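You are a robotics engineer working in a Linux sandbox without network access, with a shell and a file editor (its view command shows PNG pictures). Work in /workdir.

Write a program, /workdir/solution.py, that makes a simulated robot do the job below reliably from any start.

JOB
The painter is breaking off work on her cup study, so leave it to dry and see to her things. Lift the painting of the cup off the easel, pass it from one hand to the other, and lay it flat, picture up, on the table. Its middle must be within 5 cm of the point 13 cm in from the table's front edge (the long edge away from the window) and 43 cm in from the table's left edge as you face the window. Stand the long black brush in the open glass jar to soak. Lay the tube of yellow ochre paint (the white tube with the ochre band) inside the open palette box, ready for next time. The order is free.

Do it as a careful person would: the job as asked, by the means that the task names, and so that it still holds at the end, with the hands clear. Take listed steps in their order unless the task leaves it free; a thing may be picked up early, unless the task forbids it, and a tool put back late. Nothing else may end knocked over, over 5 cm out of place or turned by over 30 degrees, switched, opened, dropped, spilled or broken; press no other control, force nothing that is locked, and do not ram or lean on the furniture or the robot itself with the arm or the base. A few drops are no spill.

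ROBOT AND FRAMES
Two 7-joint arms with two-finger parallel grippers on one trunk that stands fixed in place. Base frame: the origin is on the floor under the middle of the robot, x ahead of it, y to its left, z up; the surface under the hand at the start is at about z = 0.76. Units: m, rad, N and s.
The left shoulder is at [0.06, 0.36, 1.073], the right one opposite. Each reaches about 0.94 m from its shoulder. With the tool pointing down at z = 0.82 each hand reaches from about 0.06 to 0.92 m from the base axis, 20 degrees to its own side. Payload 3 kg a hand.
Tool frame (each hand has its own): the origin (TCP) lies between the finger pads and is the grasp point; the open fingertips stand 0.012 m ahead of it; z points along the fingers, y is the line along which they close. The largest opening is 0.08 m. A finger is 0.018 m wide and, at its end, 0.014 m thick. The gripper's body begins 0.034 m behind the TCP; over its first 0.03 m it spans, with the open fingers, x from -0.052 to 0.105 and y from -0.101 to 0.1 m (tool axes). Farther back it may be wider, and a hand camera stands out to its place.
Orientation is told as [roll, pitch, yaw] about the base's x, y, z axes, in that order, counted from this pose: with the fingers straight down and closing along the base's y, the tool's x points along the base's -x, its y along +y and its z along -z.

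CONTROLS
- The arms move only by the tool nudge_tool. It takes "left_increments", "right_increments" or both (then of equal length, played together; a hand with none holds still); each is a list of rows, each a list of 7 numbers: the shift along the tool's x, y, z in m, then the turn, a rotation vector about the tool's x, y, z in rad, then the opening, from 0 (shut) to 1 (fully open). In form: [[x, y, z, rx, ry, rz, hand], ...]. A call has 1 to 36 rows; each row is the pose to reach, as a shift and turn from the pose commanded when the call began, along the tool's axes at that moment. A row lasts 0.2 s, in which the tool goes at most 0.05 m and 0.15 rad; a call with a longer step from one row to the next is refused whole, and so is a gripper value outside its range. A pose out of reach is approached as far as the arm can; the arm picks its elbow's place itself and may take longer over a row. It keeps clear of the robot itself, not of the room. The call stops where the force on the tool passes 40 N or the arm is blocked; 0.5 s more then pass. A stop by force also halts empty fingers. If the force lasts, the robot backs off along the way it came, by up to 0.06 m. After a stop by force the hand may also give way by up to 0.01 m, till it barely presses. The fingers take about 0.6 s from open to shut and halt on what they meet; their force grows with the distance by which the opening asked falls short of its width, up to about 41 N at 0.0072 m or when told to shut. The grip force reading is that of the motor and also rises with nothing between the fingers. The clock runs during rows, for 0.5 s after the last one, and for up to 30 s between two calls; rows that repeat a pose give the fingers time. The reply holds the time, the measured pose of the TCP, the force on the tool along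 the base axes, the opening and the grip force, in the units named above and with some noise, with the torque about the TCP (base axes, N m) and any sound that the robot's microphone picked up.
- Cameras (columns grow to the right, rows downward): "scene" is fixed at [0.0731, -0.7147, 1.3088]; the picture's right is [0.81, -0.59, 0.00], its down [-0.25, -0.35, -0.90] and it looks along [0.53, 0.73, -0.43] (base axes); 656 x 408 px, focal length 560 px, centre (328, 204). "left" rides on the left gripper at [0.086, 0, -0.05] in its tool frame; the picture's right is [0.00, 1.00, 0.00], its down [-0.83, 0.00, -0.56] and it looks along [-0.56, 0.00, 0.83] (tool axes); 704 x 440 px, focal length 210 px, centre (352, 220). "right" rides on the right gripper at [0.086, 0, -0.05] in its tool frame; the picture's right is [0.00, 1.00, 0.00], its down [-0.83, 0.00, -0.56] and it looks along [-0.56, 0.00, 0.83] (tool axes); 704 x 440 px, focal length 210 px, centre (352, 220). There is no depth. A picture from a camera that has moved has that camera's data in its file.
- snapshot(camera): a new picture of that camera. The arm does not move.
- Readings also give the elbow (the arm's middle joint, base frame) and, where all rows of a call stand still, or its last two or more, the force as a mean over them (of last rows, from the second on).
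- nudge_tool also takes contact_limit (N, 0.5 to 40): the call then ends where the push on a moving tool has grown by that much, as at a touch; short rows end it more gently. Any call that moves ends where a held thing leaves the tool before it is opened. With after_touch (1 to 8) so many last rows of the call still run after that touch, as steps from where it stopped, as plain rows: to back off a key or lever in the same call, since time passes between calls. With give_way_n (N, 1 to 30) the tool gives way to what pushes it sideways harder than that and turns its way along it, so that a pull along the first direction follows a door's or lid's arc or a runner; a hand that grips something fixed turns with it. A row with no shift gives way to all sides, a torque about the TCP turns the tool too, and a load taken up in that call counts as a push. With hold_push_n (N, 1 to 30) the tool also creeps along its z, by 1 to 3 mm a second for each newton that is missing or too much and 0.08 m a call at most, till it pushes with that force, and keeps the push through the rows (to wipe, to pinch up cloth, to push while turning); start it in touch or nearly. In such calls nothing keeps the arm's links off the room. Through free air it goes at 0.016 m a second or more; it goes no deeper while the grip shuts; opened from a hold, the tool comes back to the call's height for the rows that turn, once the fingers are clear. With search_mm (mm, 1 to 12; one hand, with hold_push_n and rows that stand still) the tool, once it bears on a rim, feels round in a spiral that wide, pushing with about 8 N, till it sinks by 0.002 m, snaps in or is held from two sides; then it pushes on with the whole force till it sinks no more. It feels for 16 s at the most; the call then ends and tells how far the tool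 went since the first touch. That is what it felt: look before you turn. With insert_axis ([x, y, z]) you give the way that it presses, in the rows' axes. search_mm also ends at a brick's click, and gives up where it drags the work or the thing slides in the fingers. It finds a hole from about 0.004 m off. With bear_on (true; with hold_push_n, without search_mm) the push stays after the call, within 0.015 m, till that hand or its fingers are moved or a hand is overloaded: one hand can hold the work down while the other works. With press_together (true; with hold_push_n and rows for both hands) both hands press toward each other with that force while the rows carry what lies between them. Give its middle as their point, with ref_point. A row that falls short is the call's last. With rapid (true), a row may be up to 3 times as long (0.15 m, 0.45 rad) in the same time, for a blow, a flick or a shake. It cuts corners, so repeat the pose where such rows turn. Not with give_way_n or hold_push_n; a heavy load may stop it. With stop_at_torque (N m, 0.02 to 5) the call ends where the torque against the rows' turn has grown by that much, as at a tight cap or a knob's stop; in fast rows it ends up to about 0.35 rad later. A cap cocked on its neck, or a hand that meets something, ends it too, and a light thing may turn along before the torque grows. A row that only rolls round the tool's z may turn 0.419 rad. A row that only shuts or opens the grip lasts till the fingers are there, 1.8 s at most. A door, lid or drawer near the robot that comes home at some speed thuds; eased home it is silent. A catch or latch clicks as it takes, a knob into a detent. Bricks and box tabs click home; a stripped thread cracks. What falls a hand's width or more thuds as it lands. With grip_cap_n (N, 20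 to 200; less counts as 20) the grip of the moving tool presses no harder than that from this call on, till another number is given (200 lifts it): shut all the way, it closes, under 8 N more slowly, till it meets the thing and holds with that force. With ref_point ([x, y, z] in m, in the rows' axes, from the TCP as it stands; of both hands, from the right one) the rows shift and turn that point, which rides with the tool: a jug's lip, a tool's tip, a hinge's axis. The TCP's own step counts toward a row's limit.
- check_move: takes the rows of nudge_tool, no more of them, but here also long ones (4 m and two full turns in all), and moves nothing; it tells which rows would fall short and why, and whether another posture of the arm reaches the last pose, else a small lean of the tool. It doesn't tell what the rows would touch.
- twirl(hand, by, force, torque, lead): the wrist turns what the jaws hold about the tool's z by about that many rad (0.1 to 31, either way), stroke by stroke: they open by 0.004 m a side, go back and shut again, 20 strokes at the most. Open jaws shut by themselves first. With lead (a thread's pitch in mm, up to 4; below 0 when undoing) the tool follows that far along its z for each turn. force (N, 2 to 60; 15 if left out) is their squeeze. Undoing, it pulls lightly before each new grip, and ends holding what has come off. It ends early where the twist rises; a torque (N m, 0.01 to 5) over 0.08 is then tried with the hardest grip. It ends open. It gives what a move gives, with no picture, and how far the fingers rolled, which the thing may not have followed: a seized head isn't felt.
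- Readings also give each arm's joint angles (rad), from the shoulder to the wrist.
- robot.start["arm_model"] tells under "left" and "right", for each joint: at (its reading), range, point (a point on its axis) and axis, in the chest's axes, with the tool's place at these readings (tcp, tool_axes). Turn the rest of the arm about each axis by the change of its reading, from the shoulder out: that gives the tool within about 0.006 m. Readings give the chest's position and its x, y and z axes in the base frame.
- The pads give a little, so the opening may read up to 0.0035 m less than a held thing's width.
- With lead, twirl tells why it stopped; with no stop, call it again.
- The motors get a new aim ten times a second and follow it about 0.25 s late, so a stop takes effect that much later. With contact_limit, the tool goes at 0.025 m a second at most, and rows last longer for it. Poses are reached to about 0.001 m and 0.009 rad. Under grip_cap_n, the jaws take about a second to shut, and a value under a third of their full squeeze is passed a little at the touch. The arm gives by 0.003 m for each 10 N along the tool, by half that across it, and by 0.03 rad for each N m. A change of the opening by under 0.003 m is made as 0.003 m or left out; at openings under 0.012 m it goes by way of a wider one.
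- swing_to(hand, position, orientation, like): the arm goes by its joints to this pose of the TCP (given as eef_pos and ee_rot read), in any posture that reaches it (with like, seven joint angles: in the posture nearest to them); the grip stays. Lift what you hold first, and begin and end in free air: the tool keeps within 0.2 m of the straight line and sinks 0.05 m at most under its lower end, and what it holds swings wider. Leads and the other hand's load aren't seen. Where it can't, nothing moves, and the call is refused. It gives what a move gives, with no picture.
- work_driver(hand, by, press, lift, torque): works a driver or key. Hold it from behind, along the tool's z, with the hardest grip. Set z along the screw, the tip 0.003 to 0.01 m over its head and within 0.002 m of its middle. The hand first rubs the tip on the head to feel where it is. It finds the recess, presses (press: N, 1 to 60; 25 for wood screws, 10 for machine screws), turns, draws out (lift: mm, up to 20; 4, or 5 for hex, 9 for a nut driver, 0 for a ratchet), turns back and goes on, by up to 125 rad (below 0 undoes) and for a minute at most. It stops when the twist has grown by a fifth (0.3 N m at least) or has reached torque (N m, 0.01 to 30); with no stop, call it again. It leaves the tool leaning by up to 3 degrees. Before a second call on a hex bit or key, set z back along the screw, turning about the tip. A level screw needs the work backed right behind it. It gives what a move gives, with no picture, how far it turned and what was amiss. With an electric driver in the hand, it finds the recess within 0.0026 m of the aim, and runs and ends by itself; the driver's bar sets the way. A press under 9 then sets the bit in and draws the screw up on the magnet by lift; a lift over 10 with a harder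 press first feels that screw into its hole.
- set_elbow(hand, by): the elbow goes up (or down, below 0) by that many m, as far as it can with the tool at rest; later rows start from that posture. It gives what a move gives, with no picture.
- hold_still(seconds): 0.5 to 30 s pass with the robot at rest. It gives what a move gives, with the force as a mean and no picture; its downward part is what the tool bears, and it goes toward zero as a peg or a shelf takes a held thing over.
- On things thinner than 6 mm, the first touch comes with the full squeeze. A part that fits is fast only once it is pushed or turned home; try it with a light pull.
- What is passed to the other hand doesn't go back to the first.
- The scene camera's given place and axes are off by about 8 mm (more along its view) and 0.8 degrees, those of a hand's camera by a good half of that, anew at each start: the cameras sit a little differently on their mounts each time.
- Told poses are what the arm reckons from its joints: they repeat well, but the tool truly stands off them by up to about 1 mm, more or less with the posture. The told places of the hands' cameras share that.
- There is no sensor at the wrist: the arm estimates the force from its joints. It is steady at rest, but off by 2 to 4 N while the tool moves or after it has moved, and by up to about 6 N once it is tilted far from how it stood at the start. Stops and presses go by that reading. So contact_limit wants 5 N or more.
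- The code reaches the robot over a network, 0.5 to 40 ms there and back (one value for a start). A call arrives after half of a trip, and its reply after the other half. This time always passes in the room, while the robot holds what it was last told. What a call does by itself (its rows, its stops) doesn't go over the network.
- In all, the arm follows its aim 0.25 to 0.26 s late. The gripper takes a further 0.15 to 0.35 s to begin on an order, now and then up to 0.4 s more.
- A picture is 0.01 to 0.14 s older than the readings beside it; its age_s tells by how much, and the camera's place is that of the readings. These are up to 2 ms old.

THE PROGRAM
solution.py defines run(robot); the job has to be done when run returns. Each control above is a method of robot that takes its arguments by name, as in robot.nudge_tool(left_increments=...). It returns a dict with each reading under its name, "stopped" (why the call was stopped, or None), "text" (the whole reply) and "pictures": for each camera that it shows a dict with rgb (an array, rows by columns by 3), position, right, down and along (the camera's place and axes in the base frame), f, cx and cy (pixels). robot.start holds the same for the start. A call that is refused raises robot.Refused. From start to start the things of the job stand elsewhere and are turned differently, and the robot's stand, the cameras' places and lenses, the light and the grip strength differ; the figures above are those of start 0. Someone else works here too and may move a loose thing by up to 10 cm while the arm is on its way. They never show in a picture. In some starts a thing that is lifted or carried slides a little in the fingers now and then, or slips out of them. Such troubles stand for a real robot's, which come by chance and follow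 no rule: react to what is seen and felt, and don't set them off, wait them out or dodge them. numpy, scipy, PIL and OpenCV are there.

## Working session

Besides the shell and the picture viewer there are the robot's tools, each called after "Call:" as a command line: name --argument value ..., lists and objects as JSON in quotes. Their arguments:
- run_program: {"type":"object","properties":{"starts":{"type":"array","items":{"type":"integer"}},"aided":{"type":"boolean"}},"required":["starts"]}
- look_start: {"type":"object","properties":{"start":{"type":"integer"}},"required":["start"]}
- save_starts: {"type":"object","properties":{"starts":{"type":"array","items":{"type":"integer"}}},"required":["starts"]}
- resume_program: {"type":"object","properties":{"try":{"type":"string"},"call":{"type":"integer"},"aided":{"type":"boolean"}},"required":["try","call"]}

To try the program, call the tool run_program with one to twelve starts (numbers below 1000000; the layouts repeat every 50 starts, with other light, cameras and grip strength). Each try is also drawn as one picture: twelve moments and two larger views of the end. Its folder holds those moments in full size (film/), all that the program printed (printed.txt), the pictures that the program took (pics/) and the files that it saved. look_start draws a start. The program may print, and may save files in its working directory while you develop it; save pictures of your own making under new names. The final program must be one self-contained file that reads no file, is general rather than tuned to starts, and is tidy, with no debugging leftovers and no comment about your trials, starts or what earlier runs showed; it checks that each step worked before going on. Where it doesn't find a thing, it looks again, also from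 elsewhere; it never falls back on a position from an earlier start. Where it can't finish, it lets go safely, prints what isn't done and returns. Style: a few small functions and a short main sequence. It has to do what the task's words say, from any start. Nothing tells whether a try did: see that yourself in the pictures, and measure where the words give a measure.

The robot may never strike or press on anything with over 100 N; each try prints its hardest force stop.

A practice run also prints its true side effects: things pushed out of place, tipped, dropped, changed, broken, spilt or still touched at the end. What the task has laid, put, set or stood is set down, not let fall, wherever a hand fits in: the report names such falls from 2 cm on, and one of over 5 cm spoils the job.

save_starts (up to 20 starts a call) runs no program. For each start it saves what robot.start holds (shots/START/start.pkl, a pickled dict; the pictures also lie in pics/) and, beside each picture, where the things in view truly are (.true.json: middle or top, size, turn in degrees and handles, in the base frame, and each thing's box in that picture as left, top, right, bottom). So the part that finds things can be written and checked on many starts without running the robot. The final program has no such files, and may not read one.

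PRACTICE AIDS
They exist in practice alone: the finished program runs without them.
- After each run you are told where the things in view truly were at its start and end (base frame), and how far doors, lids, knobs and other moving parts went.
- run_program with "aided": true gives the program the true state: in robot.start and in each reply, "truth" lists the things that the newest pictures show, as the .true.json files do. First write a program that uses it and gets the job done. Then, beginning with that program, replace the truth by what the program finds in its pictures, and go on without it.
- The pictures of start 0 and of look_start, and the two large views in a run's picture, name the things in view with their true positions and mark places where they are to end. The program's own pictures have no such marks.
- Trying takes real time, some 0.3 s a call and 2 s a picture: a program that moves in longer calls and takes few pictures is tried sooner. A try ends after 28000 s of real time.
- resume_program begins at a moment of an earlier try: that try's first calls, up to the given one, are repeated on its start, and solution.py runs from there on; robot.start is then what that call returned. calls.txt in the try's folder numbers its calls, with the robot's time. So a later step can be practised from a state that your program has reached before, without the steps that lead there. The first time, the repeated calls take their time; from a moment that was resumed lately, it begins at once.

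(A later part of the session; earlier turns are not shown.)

```bash
cd /workdir && cat dev/motion.py && cat dev/a1.py
```

```text
import itertools
import warnings

import cv2
import numpy as np
from scipy.spatial.transform import Rotation as Rot

warnings.filterwarnings("ignore", message="Gimbal lock")

X, Y, Z = np.eye(3)
DOWN = np.diag([-1.0, 1.0, -1.0])
TABLE = 0.76
SHOULDER = {"left": np.array([0.06, 0.36, 1.073]), "right": np.array([0.06, -0.36, 1.073])}
CAMERA = np.array([0.086, 0.0, -0.05])


class Trouble(Exception):
    pass


def unit(v):
    return np.asarray(v, float) / np.linalg.norm(v)


def level(v):
    return unit([v[0], v[1], 0.0])


def turn(axis, degrees):
    return Rot.from_rotvec(unit(axis) * np.radians(degrees)).as_matrix()


def frame(z, y):
    """Tool axes with the fingers along z, closing as nearly as possible along y."""
    z = unit(z)
    y = unit(y - z * (y @ z))
    return np.c_[np.cross(y, z), y, z]


def stretch(hand, p, R):
    w = p - 0.207 * R[:, 2] - SHOULDER[hand]
    along = w @ R[:, 2]
    return np.hypot(along, np.sqrt(w @ w - along ** 2) - 0.088)


def between(p0, R0, p1, R1, step, long_way=False):
    D = R0.T @ R1
    roll = np.arctan2(D[1, 0] - D[0, 1], D[0, 0] + D[1, 1])
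    lean = Rot.from_matrix(D @ Rot.from_rotvec(-roll * Z).as_matrix()).as_rotvec()
    if long_way:
        roll -= 2 * np.pi * np.sign(roll)
    n = int(np.ceil(max(np.linalg.norm(p1 - p0) / step, np.hypot(roll, np.linalg.norm(lean)) / min(0.12, 5 * step), 1)))
    return [(p0 + (p1 - p0) * s, R0 @ (Rot.from_rotvec(lean * s) * Rot.from_rotvec(roll * s * Z)).as_matrix())
            for s in np.arange(1, n + 1) / n]


LOG = open('log.txt', 'w')
def log(*a):
    print(*a, file=LOG, flush=True)


class Arm:
    def __init__(self, robot, name):
        self.robot, self.name = robot, name
        self.grip = 1.0
        self.read(robot.start)
        self.home = self.q

    def read(self, reply):
        self.p = np.array(reply[self.name + "_eef_pos"])
        self.R = Rot.from_euler("xyz", reply[self.name + "_ee_rot"]).as_matrix() @ DOWN
        self.q = np.array(reply[self.name + "_joint angles"])
        self.opening = reply[self.name + "_opening"]
        self.force = np.array(reply[self.name + "_contact_force"])
        self.reply = reply
        if reply["stopped"]:
            log("STOP", self.name, reply["stopped"])
        for line in reply['text'].split('\n'):
            if 'sound' in line or 'short' in line: log('  !', line)
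        return reply["stopped"]

    def rows(self, poses):
        rows = [[*self.R.T @ (p - self.p), *Rot.from_matrix(self.R.T @ R).as_rotvec(), self.grip] for p, R in poses]
        return {self.name + "_increments": np.round(rows, 5).tolist()}

    def play(self, poses, **options):
        for k in range(0, len(poses), 24):
            if self.read(self.robot.nudge_tool(**self.rows(poses[k:k + 24]), **options)):
                return False
        return True

    def reaches(self, poses):
        thinned = poses[::-(len(poses) // 36 + 1)][::-1]
        text = self.robot.check_move(**self.rows(thinned))["text"]
        if "would fall short" in text: log('  check', text)
        return "would fall short" not in text

    def move(self, p=None, R=None, step=0.035, **options):
        p, R = self.p if p is None else np.asarray(p, float), self.R if R is None else R
        return self.play(between(self.p, self.R, p, R, step), **options)

    def travel(self, p, R, step=0.04):
        p = np.asarray(p, float)
        for long_way in (False, True):
            poses = between(self.p, self.R, p, R, step, long_way)
            if self.reaches(poses):
                return self.play(poses)
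        log('no path', self.name, p)
        raise Trouble('no path')

    def swing(self, p, R, like=None):
        extra = {} if like is None else {"like": list(map(float, like))}
        self.read(self.robot.swing_to(hand=self.name, position=list(map(float, p)),
                                      orientation=Rot.from_matrix(R @ DOWN).as_euler("xyz").tolist(), **extra))

    def jaws(self, opening, **options):
        self.grip = min(opening / 0.08, 1.0)
        self.play([(self.p, self.R)] * 3, **options)

    def look(self):
        self.read(self.robot.hold_still(seconds=0.5))
        return self.robot.snapshot(camera=self.name)["pictures"][self.name]

    def log(self, tag, thing=None):
        t={t['name']:t for t in self.reply.get('truth',[])}.get(thing)
        s=''
        if t: s='| %s yaw %s tilt %s z %s tool %s'%(t['centre'],t['yaw'],t['tilt'],t['foot_top_z'],(self.R.T@(t['centre']-self.p)).round(4))
        log(tag, self.name[0], 't', self.reply['time_s'], self.p.round(4), 'o', self.opening, 'F', self.force, 'q', self.q.round(2), s)

np.set_printoptions(precision=4, suppress=True, linewidth=170)
PARK={'left':np.array([0.42,0.42,1.08]),'right':np.array([0.42,-0.36,1.08])}
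def park(a):
    a.move(np.r_[a.p[:2],max(a.p[2],1.0)])
    a.travel(PARK[a.name],DOWN)
def view(eye,target,side):
    d=unit(np.asarray(target)-eye); y=unit(np.cross(d,side)); R=frame(turn(y,15)@d,y)
    return eye-R@CAMERA,R
def painting(robot,L,Rt,T):
    N='cup painting'
    e=T['table front edge']['top']; goal=np.array([e[0],e[1]+0.4,TABLE])
    t=T[N]; c=np.array(t['centre']); yaw=np.radians(t['yaw']); tl=np.radians(t['tilt'])
    a=np.array([np.cos(yaw),np.sin(yaw),0]); u=np.cross(Z,a)*np.cos(tl)+Z*np.sin(tl); n=np.cross(a,u)
    P=np.c_[a,u,n]
    G=frame(a,n); g=c-a*0.098+u*0.055+n*0.001
    pre=g-a*0.06
    L.travel(pre+Z*0.13,G); L.jaws(0.044)
    L.move(pre,G)
    L.move(g,G,step=0.015)
    L.jaws(0); L.log('shut',N)
    held_p,held_R=L.R.T@(c-L.p),L.R.T@P
    L.move(L.p+u*0.025+n*0.01,step=0.008)
    L.move(L.p+Z*0.06-X*0.05,step=0.02); L.log('lift2',N)
    a=turn(Z,-68)@X; u=np.cross(Z,a); H=np.c_[a,u,Z]; hc=np.array([0.46,0.08,0.97])
    R=H@held_R.T
    L.travel(hc-R@held_p,R,step=0.025); L.log('hand',N)
    Rt.travel(*view(hc+a*0.13-u*0.06+Z*0.2,hc,-u)); Rt.log('view'); Rt.look(); L.read(Rt.reply)
    t={t['name']:t for t in Rt.reply['truth']}[N]; hc=np.array(t['centre']); yaw=np.radians(t['yaw']); a=np.array([np.cos(yaw),np.sin(yaw),0]); u=np.cross(Z,a); G2=frame(-a,Z)
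    g2=hc+a*0.098
    Rt.travel(g2+a*0.09+Z*0.1,G2);Rt.move(g2+a*0.06,G2); Rt.log('pre',N)
    Rt.move(g2,G2,step=0.015)
    Rt.jaws(0); Rt.log('shut',N); L.read(Rt.reply); L.log('other')
    L.jaws(0.06); L.move(L.p-L.R[:,2]*0.07); L.log('back',N)
    L.move(L.p+Z*0.12+Y*0.05)
    L.travel(*view(goal+[0.02,0.12,0.40],goal,-Y)); L.log('away',N); L.look()
    d0=Y; side=np.cross(d0,Z)
    far=goal+d0*0.12; th=24
    d=turn(side,-th)@d0
    G3=frame(d,Z); p3=far+Z*0.002-d*0.218
    Rt.travel(p3+Z*0.045,frame(d0,Z),step=0.025); Rt.log('over',N); L.look()
    Rt.move(p3+Z*0.012,G3,step=0.015)
    Rt.move(p3,G3,step=0.005); Rt.log('touch',N); L.look()
    for w in (0.02,0.04,0.06,0.08):
        Rt.jaws(w); Rt.log('open',N)
    robot.snapshot(camera='scene')
    G4=frame(turn(side,-50)@d0,Z)
    h1=0.002+0.014*np.cos(np.radians(50))+0.014*np.sin(np.radians(50))
    E1=far-d0*0.239+Z*h1
    Rt.move(E1-G4@np.array([0,-0.04,-0.002]),G4,step=0.008); Rt.log('low',N); robot.snapshot(camera='scene')
    for k in range(3):
        Rt.move(Rt.p-d0*0.01,step=0.003); Rt.log('out',N)
    Rt.move(Rt.p-d0*0.03+Z*0.15); L.look(); L.log('end',N); log('goal',goal)
def pick_brush(A,c,d,s):
    N='long black flat brush'
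    g=c+d*(0.1525-s); R=frame(-Z,np.cross(d,Z)); 
    if R[:,0]@d>0: R=R@turn(Z,180)
    A.travel([g[0],g[1],0.92],R); A.jaws(0.035); A.look(); A.log('hover',N)
    A.move([g[0],g[1],0.79],R)
    A.move([g[0],g[1],0.7725],R,step=0.005,contact_limit=8); A.log('down',N)
    A.jaws(0); A.log('shut',N); A.look()
    A.move(A.p+Z*0.03,step=0.01); A.log('up',N)
def brush(robot,L,Rt,T):
    N='long black flat brush'
    t=T[N]; c=np.array(t['centre']); yaw=np.radians(t['yaw']); d=np.array([np.cos(yaw),np.sin(yaw),0])
    S=0.215
    if stretch('left',c+d*(0.1525-S),DOWN)>0.69:
        pick_brush(Rt,c,d,0.145)
        c=np.array([T['table front edge']['top'][0]-0.02,c[1]+0.2,0.764]); d=Y*np.sign(d[1]); R=frame(-Z,np.cross(d,Z))
        if R[:,0]@d>0: R=R@turn(Z,180)
        Rt.travel([c[0],c[1],0.80],R,step=0.025); Rt.move([c[0],c[1],0.7735],R,step=0.008); Rt.log('put',N); Rt.jaws(0.035)
        park(Rt)
    pick_brush(L,c,d,S)
    L.move(L.p+Z*0.2,step=0.025); L.log('high',N)
    jar=np.array(T['wash jar']['top']); e=X
    def pose(tip,lean):
        up=turn(np.cross(Z,e),lean)@Z; y=np.cross(e,Z)
        return tip+up*S,np.c_[up,y,np.cross(up,y)]
    L.travel([0.5,0.3,1.08],DOWN@turn(Z,180),step=0.03); L.log('mid',N)
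    L.travel(*pose(jar+Z*0.115,12),step=0.025); L.log('above',N); L.look()
    Rt.travel(*view(jar+[-0.08,-0.27,0.24],jar+Z*0.12,-Y-Z)); Rt.look(); Rt.log('watch')
    L.move(*pose(jar+Z*0.08,12),step=0.008,contact_limit=8); L.log('in',N)
    L.move(*pose(jar+Z*0.012-e*0.018,16),step=0.008,contact_limit=8); L.log('in',N); Rt.look()
    L.move(*pose(jar+Z*0.003-e*0.022,26),step=0.008,contact_limit=8); L.log('in',N); Rt.look(); robot.snapshot(camera='scene')
    L.jaws(0.03); L.log('open',N); Rt.look()
    L.move(L.p-L.R[:,2]*0.06,step=0.015); L.log('back',N)
    L.move(L.p-e*0.05+Z*0.12); Rt.look(); Rt.log('end',N); log('jar',jar)
def run(robot):
    L,Rt=Arm(robot,'left'),Arm(robot,'right')
    T={t['name']:t for t in robot.start['truth']}
    park(Rt); park(L)
    painting(robot,L,Rt,T)
    park(Rt); park(L)
    brush(robot,L,Rt,T)
```

```bash
cd /workdir && ls runs runs/009_start1 runs/009_start1/pics && cat dev/util.py dev/grid.py dev/mont.py dev/summ.py && cat dev/kin.py
```

```text
runs:
003_start6
005_start0
006_start39
007_start1
007_start12
007_start39
008_start1
009_start1

runs/009_start1:
calls.txt
film
film.png
log.txt
pics
printed.txt
solution.py

runs/009_start1/pics:
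000_left.json
000_left.png
000_right.json
000_right.png
000_scene.json
000_scene.png
025_right.json
025_right.png
040_left.json
040_left.png
044_left.json
044_left.png
049_left.json
049_left.png
055_scene.json
055_scene.png
057_scene.json
057_scene.png
064_left.json
064_left.png
077_right.json
077_right.png
083_right.json
083_right.png
100_left.json
100_left.png
105_left.json
105_left.png
115_left.json
115_left.png
119_right.json
119_right.png
124_right.json
124_right.png
128_right.json
128_right.png
129_scene.json
129_scene.png
132_right.json
132_right.png
136_right.json
136_right.png
import json,cv2,numpy as np,glob,pickle
def load(p):
    d=json.load(open(p.replace('.png','.json'))); d={k:(np.array(v) if isinstance(v,list) else v) for k,v in d.items()}
    d['rgb']=cv2.imread(p)[:,:,::-1].copy(); return d
def proj(c,P):
    d=np.asarray(P,float)-c['position']; z=d@c['along']
    return np.stack([c['cx']+c['f']*(d@c['right'])/z,c['cy']+c['f']*(d@c['down'])/z],-1)
def rect(c,o,u,v,ur,vr,res,grid=0.01,gain=1.0):
    a=np.arange(ur[0],ur[1],res);b=np.arange(vr[0],vr[1],res)
    P=np.array(o)+a[None,:,None]*np.array(u)+b[:,None,None]*np.array(v)
    p=proj(c,P).astype(np.float32)
    im=cv2.remap(c['rgb'][:,:,::-1].copy(),p[...,0]-0.5,p[...,1]-0.5,cv2.INTER_CUBIC)
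    im=(255*(im/255.)**(1/gain)).astype(np.uint8)
    if grid:
        for g in np.arange(np.ceil(ur[0]/grid),ur[1]/grid):
            x=int(round((g*grid-ur[0])/res)); cv2.line(im,(x,0),(x,12 if g%5 else len(b)),(0,255,0),1)
            if g%5==0: cv2.putText(im,'%.2f'%(g*grid),(x+2,24),0,0.4,(0,255,255),1)
        for g in np.arange(np.ceil(vr[0]/grid),vr[1]/grid):
            y=int(round((g*grid-vr[0])/res)); cv2.line(im,(0,y),(12 if g%5 else len(a),y),(0,255,0),1)
            if g%5==0: cv2.putText(im,'%.2f'%(g*grid),(14,y-2),0,0.4,(0,255,255),1)
    return im
import sys,cv2,numpy as np
# usage: grid.py out cols scale files...
out,cols,sc=sys.argv[1],int(sys.argv[2]),float(sys.argv[3])
ims=[cv2.imread(f) for f in sys.argv[4:]]
ims=[cv2.resize(i,None,fx=sc,fy=sc,interpolation=cv2.INTER_AREA if sc<1 else cv2.INTER_CUBIC) for i in ims]
H=max(i.shape[0] for i in ims);W=max(i.shape[1] for i in ims)
o=np.zeros((H*((len(ims)+cols-1)//cols),W*cols,3),np.uint8)
for k,(i,f) in enumerate(zip(ims,sys.argv[4:])):
    y,x=k//cols*H,k%cols*W
    o[y:y+i.shape[0],x:x+i.shape[1]]=i
    cv2.putText(o,'/'.join(f.split('/')[1:]).replace('/pics','').replace('.png',''),(x+3,y+14),0,0.45,(0,255,0),1)
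cv2.imwrite(out,o)
import sys,pickle,numpy as np,cv2
cam=sys.argv[1]; ids=[int(a) for a in sys.argv[3:]]
ims=[]
for i in ids:
    im=pickle.load(open(f'shots/{i}/start.pkl','rb'))['pictures'][cam]['rgb'][:,:,::-1].copy()
    cv2.putText(im,str(i),(5,25),0,0.9,(0,255,0),2); ims.append(im)
while len(ims)%2: ims.append(ims[0]*0)
cv2.imwrite(sys.argv[2],np.vstack([np.hstack(ims[k:k+2]) for k in range(0,len(ims),2)]))
import json,pickle,glob,sys,numpy as np
def truth(i):
    T={}
    for c in ['scene','left','right']:
        for t in json.load(open(f'shots/{i}/pics/000_{c}.true.json'))['things']:
            T.setdefault(t['name'],t)
    return T
if __name__=='__main__':
  ids=sorted(int(p.split('/')[1]) for p in glob.glob('shots/*'))
  for n in ['cup painting','table front edge','long black flat brush','wash jar','tube of yellow ochre paint','palette box']:
    print(n)
    for i in ids:
        t=truth(i).get(n)
        print('  ',i,{k:v for k,v in t.items() if k not in('name','box')} if t else None)
  for i in ids:
    s=pickle.load(open(f'shots/{i}/start.pkl','rb'))
    print(i,s['left_eef_pos'],s['right_eef_pos'],s['left_ee_rot'],s['pictures']['scene']['position'],s['pictures']['scene']['along'],s['pictures']['scene']['f'],s['pictures']['left']['f'], s['chest position'])
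  print(set(n for i in ids for n in truth(i)))
import numpy as np,pickle
from scipy.spatial.transform import Rotation as Rot
S=pickle.load(open('/workdir/shots/0/start.pkl','rb')); M=S['arm_model']; CH=np.array([0,0,1.073])
def fk(h,q):
    m=M[h]; R=np.eye(3); t=np.zeros(3); P=[];A=[]
    for p,a,d in zip(np.array(m['point']),np.array(m['axis']),q-np.array(m['at'])):
        P.append(R@p+t+CH);A.append(R@a)
        r=Rot.from_rotvec(a/np.linalg.norm(a)*d).as_matrix()
        t=t+R@(p-r@p);R=R@r
    return R@np.array(m['tcp'])+t+CH,R@np.array(m['tool_axes']).T,np.array(P),np.array(A)
def ik(h,p,R,q0,n=150,null=0.1):
    lo,hi=np.array(M[h]['range']).T; q=np.array(q0,float)
    for i in range(n):
        t,r,P,A=fk(h,q)
        e=np.r_[p-t,0.3*Rot.from_matrix(R@r.T).as_rotvec()]
        J=np.r_[np.cross(A,t-P).T,0.3*A.T]
        Ji=J.T@np.linalg.inv(J@J.T+(1e-4+0.1*e@e)*np.eye(6))
        d=Ji@e
        if i<n-30: d+=(np.eye(7)-np.linalg.pinv(J)@J)@(np.array(q0)-q)*null
        q=np.clip(q+d*min(1,0.3/np.abs(d).max()),lo,hi)
    return q,np.linalg.norm(e)
def frame(z,y):
    z=np.array(z,float);z/=np.linalg.norm(z);y=np.array(y,float);y-=z*(y@z);y/=np.linalg.norm(y)
    return np.c_[np.cross(y,z),y,z]
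def stretch(h,p,R):
    "least shoulder-wrist distance (limit .7194)"
    sh=np.array([0.06,0.36 if h=='left' else -0.36,1.073]); w=p-0.207*R[:,2]-sh
    al=w@R[:,2]; return np.hypot(al,np.sqrt(w@w-al*al)-0.088)
```

```bash
cd /workdir && cat runs/009_start1/log.txt | cut -c1-260 && python dev/grid.py view/a.png 3 0.7 runs/009_start1/pics/{025_right,040_left,044_left,049_left,055_scene,057_scene,064_left,077_right,083_right,100_left,105_left,115_left}.png
```

```text
shut l t 17.3 [0.8229 0.1752 0.9028] o 0.0038 F [-0.7  3.9 -1.3] q [ 0.05  1.01 -0.06  1.32  1.82  1.4   1.45] | [0.818, 0.072, 0.86] yaw -74.0 tilt 52 z [0.788, 0.932] tool [-0.0545 -0.0003  0.0977]
lift2 l t 20.1 [0.7801 0.1767 0.9889] o 0.0038 F [-1.1  3.6 -3.9] q [ 0.07  0.72 -0.09  1.62  1.81  1.41  1.45] | [0.775, 0.074, 0.945] yaw -74.0 tilt 52 z [0.873, 1.018] tool [-0.0551 -0.001   0.0973]
hand l t 23.1 [0.4733 0.1901 0.9707] o 0.0038 F [-1.2  2.8 -2.3] q [-0.01  0.04 -0.03  2.74  1.9   1.45  1.91] | [0.459, 0.079, 0.97] yaw -68.0 tilt 0 z [0.967, 0.973] tool [-0.0552 -0.0007  0.0975]
view r t 26.4 [ 0.5226 -0.0059  1.1273] o 0.0799 F [-0.2 -0.1 -1.7] q [ 0.31  0.04  0.18  1.94  0.62  1.18 -0.14] 
pre r t 31.7 [ 0.5189 -0.0672  0.9693] o 0.0799 F [-1.7  0.9 -1.5] q [ 0.08  0.47  0.09  2.09  1.37  1.66 -0.99] | [0.46, 0.08, 0.97] yaw -68.0 tilt 0 z [0.967, 0.973] tool [0.0001 0.0002 0.1585]
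shut r t 34.9 [ 0.4966 -0.0119  0.9702] o 0.0038 F [ 0.1 -0.3 -2.2] q [ 0.15  0.46  0.15  2.11  1.44  1.57 -0.99] | [0.46, 0.08, 0.97] yaw -68.0 tilt 0 z [0.968, 0.972] tool [-0.0014  0.0002  0.0989]
other l t 34.9 [0.4736 0.1901 0.9704] o 0.0038 F [-1.1  3.5 -2.8] q [-0.01  0.05 -0.03  2.74  1.9   1.45  1.91] 
back l t 37.5 [0.447  0.255  0.9708] o 0.0598 F [ 0.1  2.8 -2.3] q [-0.12  0.01 -0.14  2.79  1.69  1.53  1.91] | [0.46, 0.079, 0.969] yaw -68.0 tilt 1 z [0.966, 0.972] tool [-0.0547 -0.0014  0.1678]
  ! left hand out of reach, approached as far as the arm can: row 3 (row 3: joint 7 at its end (1 is at the shoulder); short by 0.035 m and 0.017 rad)
away l t 43.2 [0.4457 0.3669 1.0721] o 0.0598 F [ 0.6  0.6 -1.6] q [ 0.13 -0.43 -0.36  2.51  0.42  1.22  1.22] | [0.46, 0.08, 0.969] yaw -68.0 tilt 1 z [0.966, 0.972] tool [ 0.1893 -0.0186  0.2387]
over r t 46.1 [0.4298 0.121  0.8952] o 0.0038 F [-1.3  0.7 -1.1] q [ 0.33  0.54  0.34  2.25  2.13  1.22 -1.35] | [0.431, 0.22, 0.895] yaw -91.0 tilt 0 z [0.892, 0.898] tool [-0.0012 -0.      0.099 ]
touch r t 49.9 [0.4298 0.1219 0.8513] o 0.0038 F [1.5 0.3 0.3] q [ 0.46  0.51  0.32  2.18  2.07  0.75 -1.21] | [0.431, 0.212, 0.811] yaw -91.0 tilt 24 z [0.76, 0.862] tool [-0.0009 -0.0004  0.0987]
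open r t 52.4 [0.4295 0.1214 0.8508] o 0.0199 F [ 0.5  1.9 -0.9] q [ 0.46  0.51  0.32  2.18  2.07  0.76 -1.22] | [0.43, 0.21, 0.807] yaw -91.0 tilt 22 z [0.76, 0.853] tool [-0.0001 -0.0047  0.0987]
open r t 53.9 [0.4295 0.1214 0.8507] o 0.0401 F [ 0.4  2.  -1.1] q [ 0.46  0.51  0.32  2.18  2.07  0.76 -1.22] | [0.43, 0.208, 0.802] yaw -91.0 tilt 19 z [0.76, 0.843] tool [-0.0002 -0.01    0.0989]
open r t 55.4 [0.4296 0.1214 0.8506] o 0.06 F [ 0.5  2.1 -1. ] q [ 0.46  0.51  0.32  2.18  2.07  0.76 -1.22] | [0.43, 0.206, 0.797] yaw -91.0 tilt 17 z [0.76, 0.833] tool [-0.0001 -0.0153  0.099 ]
open r t 56.9 [0.4296 0.1214 0.8505] o 0.0799 F [ 0.6  2.1 -1. ] q [ 0.46  0.51  0.32  2.18  2.07  0.76 -1.22] | [0.43, 0.204, 0.792] yaw -91.0 tilt 14 z [0.76, 0.823] tool [-0.0001 -0.0207  0.0991]
low r t 59.8 [0.4308 0.1132 0.8062] o 0.0799 F [ 0.   1.6 -0.9] q [ 0.62  0.57  0.3   2.08  1.67  0.29 -0.77] | [0.431, 0.19, 0.775] yaw -90.0 tilt 6 z [0.76, 0.79] tool [-0.0003  0.039   0.0731]
out r t 61.1 [0.4301 0.1028 0.8065] o 0.0799 F [-0.2  0.6 -0.6] q [ 0.61  0.56  0.3   2.11  1.69  0.3  -0.79] | [0.43, 0.18, 0.775] yaw -90.0 tilt 6 z [0.76, 0.79] tool [0.0001 0.039  0.0737]
out r t 62.5 [0.4298 0.0925 0.8057] o 0.0799 F [ 0.   1.1 -0.4] q [ 0.6   0.54  0.29  2.13  1.7   0.31 -0.82] | [0.43, 0.17, 0.775] yaw -90.0 tilt 6 z [0.76, 0.789] tool [-0.0003  0.0398  0.0732]
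out r t 63.8 [0.4299 0.0826 0.8061] o 0.0799 F [ 1.1  1.5 -1.6] q [ 0.58  0.52  0.29  2.16  1.71  0.32 -0.83] | [0.43, 0.16, 0.775] yaw -90.0 tilt 6 z [0.76, 0.79] tool [-0.0002  0.0395  0.0735]
end l t 66.3 [0.4456 0.367  1.0723] o 0.0598 F [-0.5  3.3 -2.3] q [ 0.13 -0.43 -0.36  2.51  0.42  1.22  1.22] | [0.43, 0.127, 0.762] yaw -90.0 tilt 0 z [0.76, 0.764] tool [0.0391 0.0015 0.3906]
goal [0.43 0.2  0.76]
hover r t 81.4 [ 0.4246 -0.3619  0.9202] o 0.0348 F [ 0.8  0.2 -0.1] q [-0.41 -0.3   0.45  2.82  0.22  0.61  2.05] | [0.429, -0.355, 0.764] yaw -127.0 tilt 1 z [0.757, 0.77] tool [ 0.0088 -0.0006  0.1562]
down r t 85.8 [ 0.4245 -0.3609  0.7723] o 0.0348 F [-0.3 -1.1  3.1] q [-2.24 -0.4   2.48  2.7   1.08  0.27  1.43] | [0.429, -0.355, 0.764] yaw -127.0 tilt 1 z [0.757, 0.77] tool [0.0075 0.0001 0.0083]
shut r t 87.3 [ 0.4245 -0.3609  0.7723] o 0.0077 F [ 1.1 -0.2  1. ] q [-2.24 -0.4   2.48  2.7   1.08  0.27  1.43] | [0.429, -0.355, 0.764] yaw -127.0 tilt 1 z [0.758, 0.77] tool [0.0075 0.0001 0.0083]
up r t 89.6 [ 0.4247 -0.3604  0.8021] o 0.0077 F [ 0.2 -0.6 -0.1] q [-2.06 -0.29  2.26  2.75  0.85  0.3   1.61] | [0.429, -0.355, 0.794] yaw -127.0 tilt 1 z [0.787, 0.8] tool [0.0069 0.0002 0.0081]
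put r t 93.9 [ 0.4109 -0.1545  0.7743] o 0.0077 F [-0.3 -1.   0.5] q [-1.84 -0.42  2.55  2.6   0.89  0.3   1.45] | [0.411, -0.147, 0.766] yaw -90.0 tilt 1 z [0.76, 0.771] tool [0.0075 0.0001 0.0083]
hover l t 107.3 [ 0.4125 -0.0921  0.9199] o 0.0348 F [-1.6  0.2 -1. ] q [ 0.91  0.27  0.    2.13 -0.    0.74 -0.66] | [0.411, -0.147, 0.764] yaw -90.0 tilt 1 z [0.757, 0.77] tool [-0.0549 -0.0022  0.1559]
down l t 109.9 [ 0.4099 -0.0923  0.7725] o 0.0346 F [-1.1  0.7  2.4] q [ 0.93  0.59 -0.01  2.1   0.02  0.45 -0.68] | [0.411, -0.147, 0.764] yaw -90.0 tilt 1 z [0.757, 0.77] tool [-0.0547  0.001   0.0084]
shut l t 111.4 [ 0.41   -0.0924  0.7724] o 0.0058 F [0.8 0.4 2.5] q [ 0.93  0.59 -0.01  2.1   0.02  0.45 -0.67] | [0.41, -0.147, 0.764] yaw -90.0 tilt 1 z [0.758, 0.77] tool [-0.0546 -0.0001  0.0084]
up l t 113.8 [ 0.41   -0.0925  0.8021] o 0.0058 F [-0.6 -0.5 -1.4] q [ 0.92  0.52 -0.01  2.12  0.02  0.51 -0.67] | [0.41, -0.147, 0.793] yaw -90.0 tilt 1 z [0.787, 0.799] tool [-0.0545 -0.0001  0.009 ]
high l t 115.8 [ 0.4099 -0.0924  1.002 ] o 0.0058 F [-1.1 -1.4 -0.1] q [ 0.9   0.15  0.02  2.07  0.    0.93 -0.66] | [0.41, -0.147, 0.993] yaw -90.0 tilt 1 z [0.987, 0.999] tool [-0.0546  0.      0.0089]
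mid l t 119.2 [0.5001 0.3001 1.0798] o 0.0058 F [-0.6 -1.3 -1.2] q [ 0.7  -0.37 -0.52  2.38 -0.21  1.09 -2.84] | [0.445, 0.3, 1.071] yaw -180.0 tilt 1 z [1.065, 1.077] tool [-0.0551  0.0001  0.0089]
above l t 123.4 [0.6201 0.4415 1.0893] o 0.0058 F [-3.5 -1.5 -2. ] q [ 1.29 -1.4  -1.48  2.46 -2.72  0.61 -1.72] | [0.617, 0.441, 1.034] yaw -179.0 tilt 77 z [0.884, 1.184] tool [-0.0548  0.0002  0.0084]
watch r t 129.2 [0.5091 0.2639 1.0392] o 0.0346 F [0.5 0.4 0. ] q [ 0.5   0.55  0.58  1.81  0.62 -0.04 -1.22] 
in l t 131.2 [0.6206 0.4418 1.0538] o 0.0058 F [-2.6  0.2 -1.1] q [ 1.3  -1.44 -1.56  2.46 -2.83  0.62 -1.7 ] | [0.618, 0.442, 0.998] yaw 179.0 tilt 77 z [0.849, 1.148] tool [-0.0551 -0.      0.009 ]
in l t 134.6 [0.6177 0.4429 0.9834] o 0.0058 F [-1.3 -0.5 -1.9] q [ 1.28 -1.72 -1.72  2.47 -2.86  0.68 -1.97] | [0.611, 0.443, 0.928] yaw -180.0 tilt 73 z [0.781, 1.076] tool [-0.0551 -0.0003  0.0089]
in l t 137.6 [0.6484 0.4411 0.9599] o 0.0058 F [-4.4 -1.  -1.9] q [ 1.43 -1.46 -1.71  2.35 -2.66  0.67 -1.88] | [0.629, 0.441, 0.908] yaw 180.0 tilt 59 z [0.776, 1.041] tool [-0.0552  0.0002  0.0051]
open l t 140.1 [0.6484 0.4411 0.9602] o 0.0298 F [-3.7 -1.  -2.5] q [ 1.43 -1.46 -1.71  2.35 -2.66  0.67 -1.88] | [0.62, 0.445, 0.897] yaw -176.0 tilt 61 z [0.762, 1.033] tool [-0.0693 -0.0037  0.0018]
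back l t 142.6 [0.5941 0.4407 0.9865] o 0.0298 F [-2.6  0.1 -2.4] q [ 1.26 -1.41 -1.65  2.53 -2.6   0.66 -1.88] | [0.62, 0.445, 0.897] yaw -176.0 tilt 61 z [0.762, 1.033] tool [-0.0695 -0.0039  0.0621]
end r t 144.9 [0.5095 0.2642 1.039 ] o 0.0346 F [ 0.4  0.  -0.1] q [ 0.5   0.55  0.57  1.81  0.62 -0.04 -1.22] | [0.62, 0.445, 0.897] yaw -176.0 tilt 61 z [0.762, 1.033] tool [-0.0046 -0.0423  0.2515]
jar [0.576 0.442 0.764]
```

View /workdir/view/a.png

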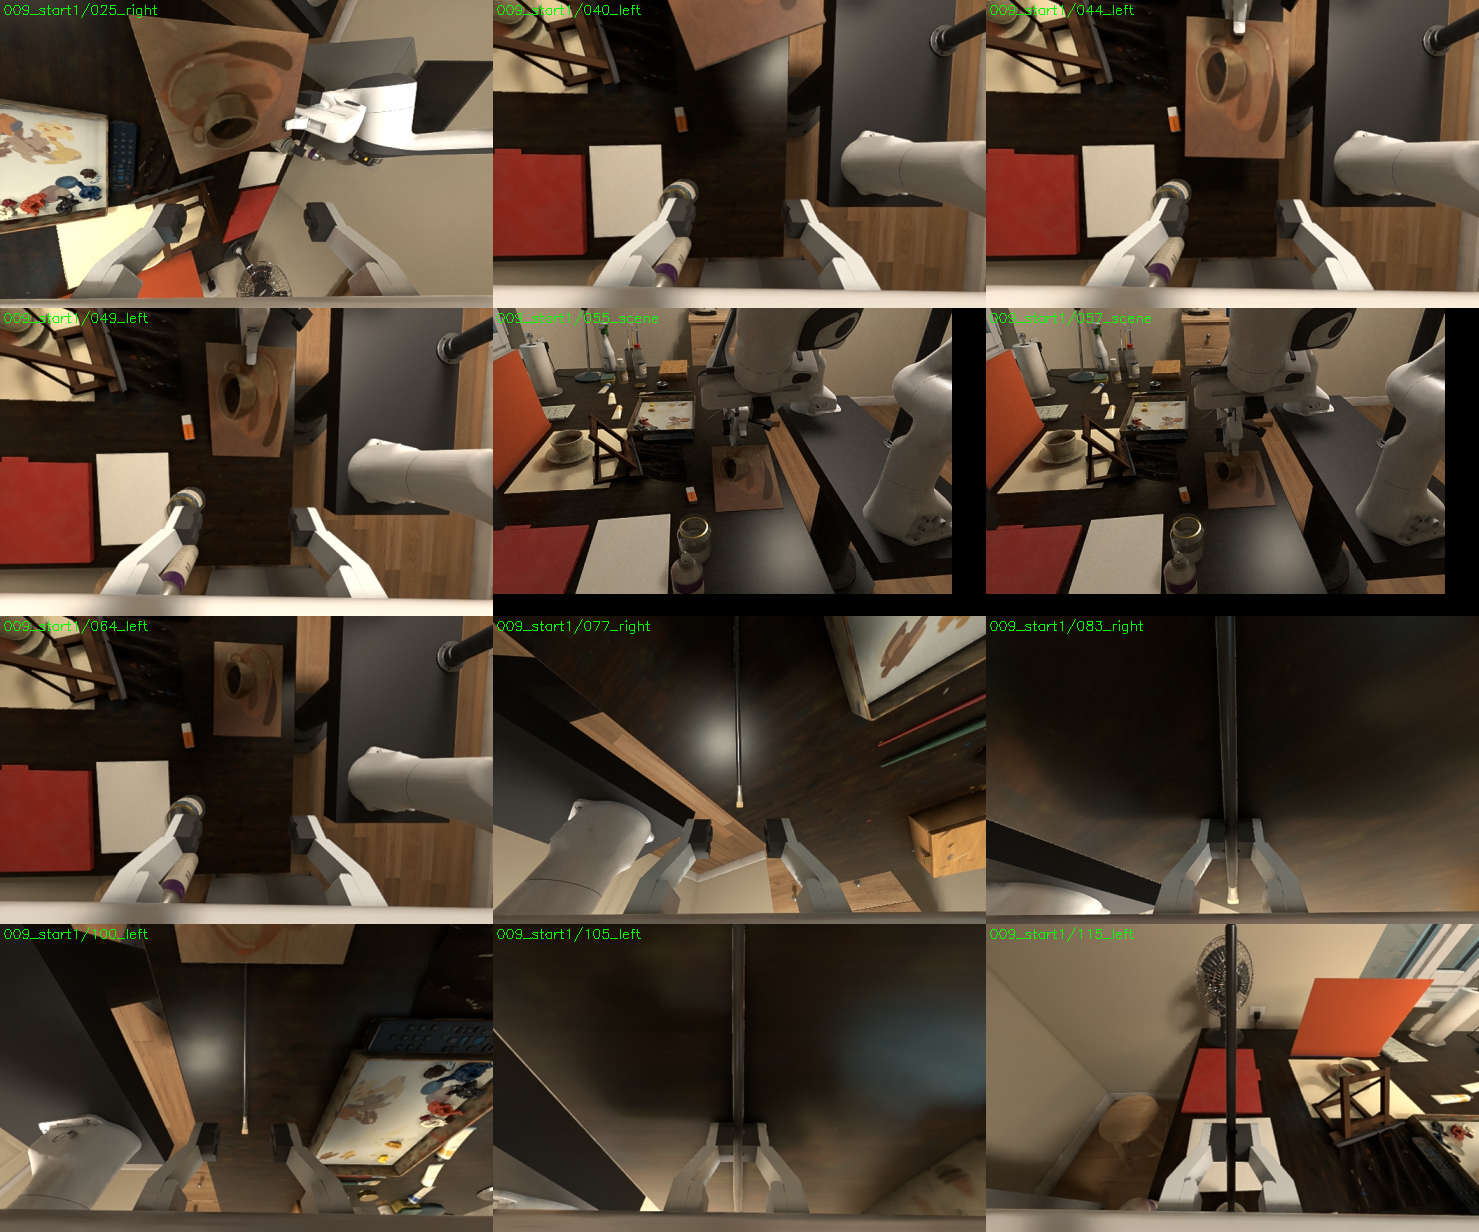

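```bash
cd /workdir && python dev/grid.py view/a.png 2 1.0 runs/009_start1/pics/{119_right,124_right,128_right,129_scene,132_right,136_right}.png; cat dev/tubeplan.py
```

```text
import sys; sys.path.insert(0,'dev')
from kin import *
from summ import truth
import itertools
np.set_printoptions(precision=3,suppress=True,linewidth=150)
def lin(a,b,n): return np.linspace(a,b,n)
def hand(w):
    P=[]
    for s in(-1,1):
        for x in(-.009,.009):
            for z,o in[(.012,.014),(.002,.014),(-.008,.014),(-.02,.02),(-.03,.026)]:
                P+=[(x,s*w/2,z),(x,s*(w/2+o),z)]
    for y in lin(-.1,.1,41):
        for x,z in[(-.02,-.034),(.02,-.034),(-.03,-.09),(.03,-.09)]: P.append((x,y,z))
    for y in(-.015,0,.015):
        for x,z in[(-.028,-.036),(-.04,-.036),(-.052,-.036),(-.052,-.05),(-.052,-.065),(.09,-.043),(.072,-.06),(.1,-.058),(.108,-.073)]: P.append((x,y,z))
    return np.array(P)
def clearance(W,b):
    c,yaw=b; u=np.array([np.cos(yaw),np.sin(yaw)]); v=np.array([-u[1],u[0]])
    d=np.maximum(np.abs((W[...,:2]-c)@u)-.1675,np.abs((W[...,:2]-c)@v)-.125)
    wall=np.maximum(np.abs(d+.0025)-.0025,W[...,2]-.795); inner=np.maximum(d,W[...,2]-.785)
    return np.minimum(wall,inner).min(-1)
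ids=[int(a) for a in sys.argv[1:]] or range(50)
for i in ids:
    T=truth(i); t=np.array(T['tube of yellow ochre paint']['centre']); b=T.get('palette box',T.get('palette')); 
    if b is None: print(i,'nobox'); continue
    b=(np.array(b.get('centre',b.get('top'))[:2]),np.radians(b['yaw']))
    best=None
    g=np.array([t[0],t[1]-0.022,0.771])
    for beta,al,tau,flip,off in itertools.product(range(-60,61,10),range(-40,41,5),(0,5,10),(1,-1),(0,.01,.02)):
        be=np.radians(beta); y=np.array([np.cos(be),np.sin(be),np.tan(np.radians(tau))]);y/=np.linalg.norm(y)
        z0=np.array([0,0,-1.]);z0-=y*(z0@y);z0/=np.linalg.norm(z0)
        z=Rot.from_rotvec(y*np.radians(al)).apply(z0); R=frame(z,y*flip)
        w=.025/np.cos(be)+.018*abs(np.tan(be))+.008+2*off
        if w>.08: continue
        H=hand(w)@R.T
        p=g-z*0.007-np.array([y[0],y[1],0])*off; p[2]=max(p[2],.7615-H[:,2].min())
        if p[2]>0.782: continue
        s=stretch('right',p,R)
        if s>0.716: continue
        cl=clearance(H+p,b)
        cost=abs(beta)/60+abs(al)/80+tau/30+off*15+max(0,.006-cl)*400+max(0,s-.708)*60
        if best is None or cost<best[0]: best=(cost,beta,al,tau,flip,off,round(cl,4),round(s,4),round(p[2],4),round(w,3))
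    print(i,t[:2],'wall gap %.3f'%clearance(np.array([[*g[:2],0.76]]),b),best and (round(best[0],2),'beta,al,tau,flip,off,clear,stretch,z,w',*map(float,best[1:])))
```

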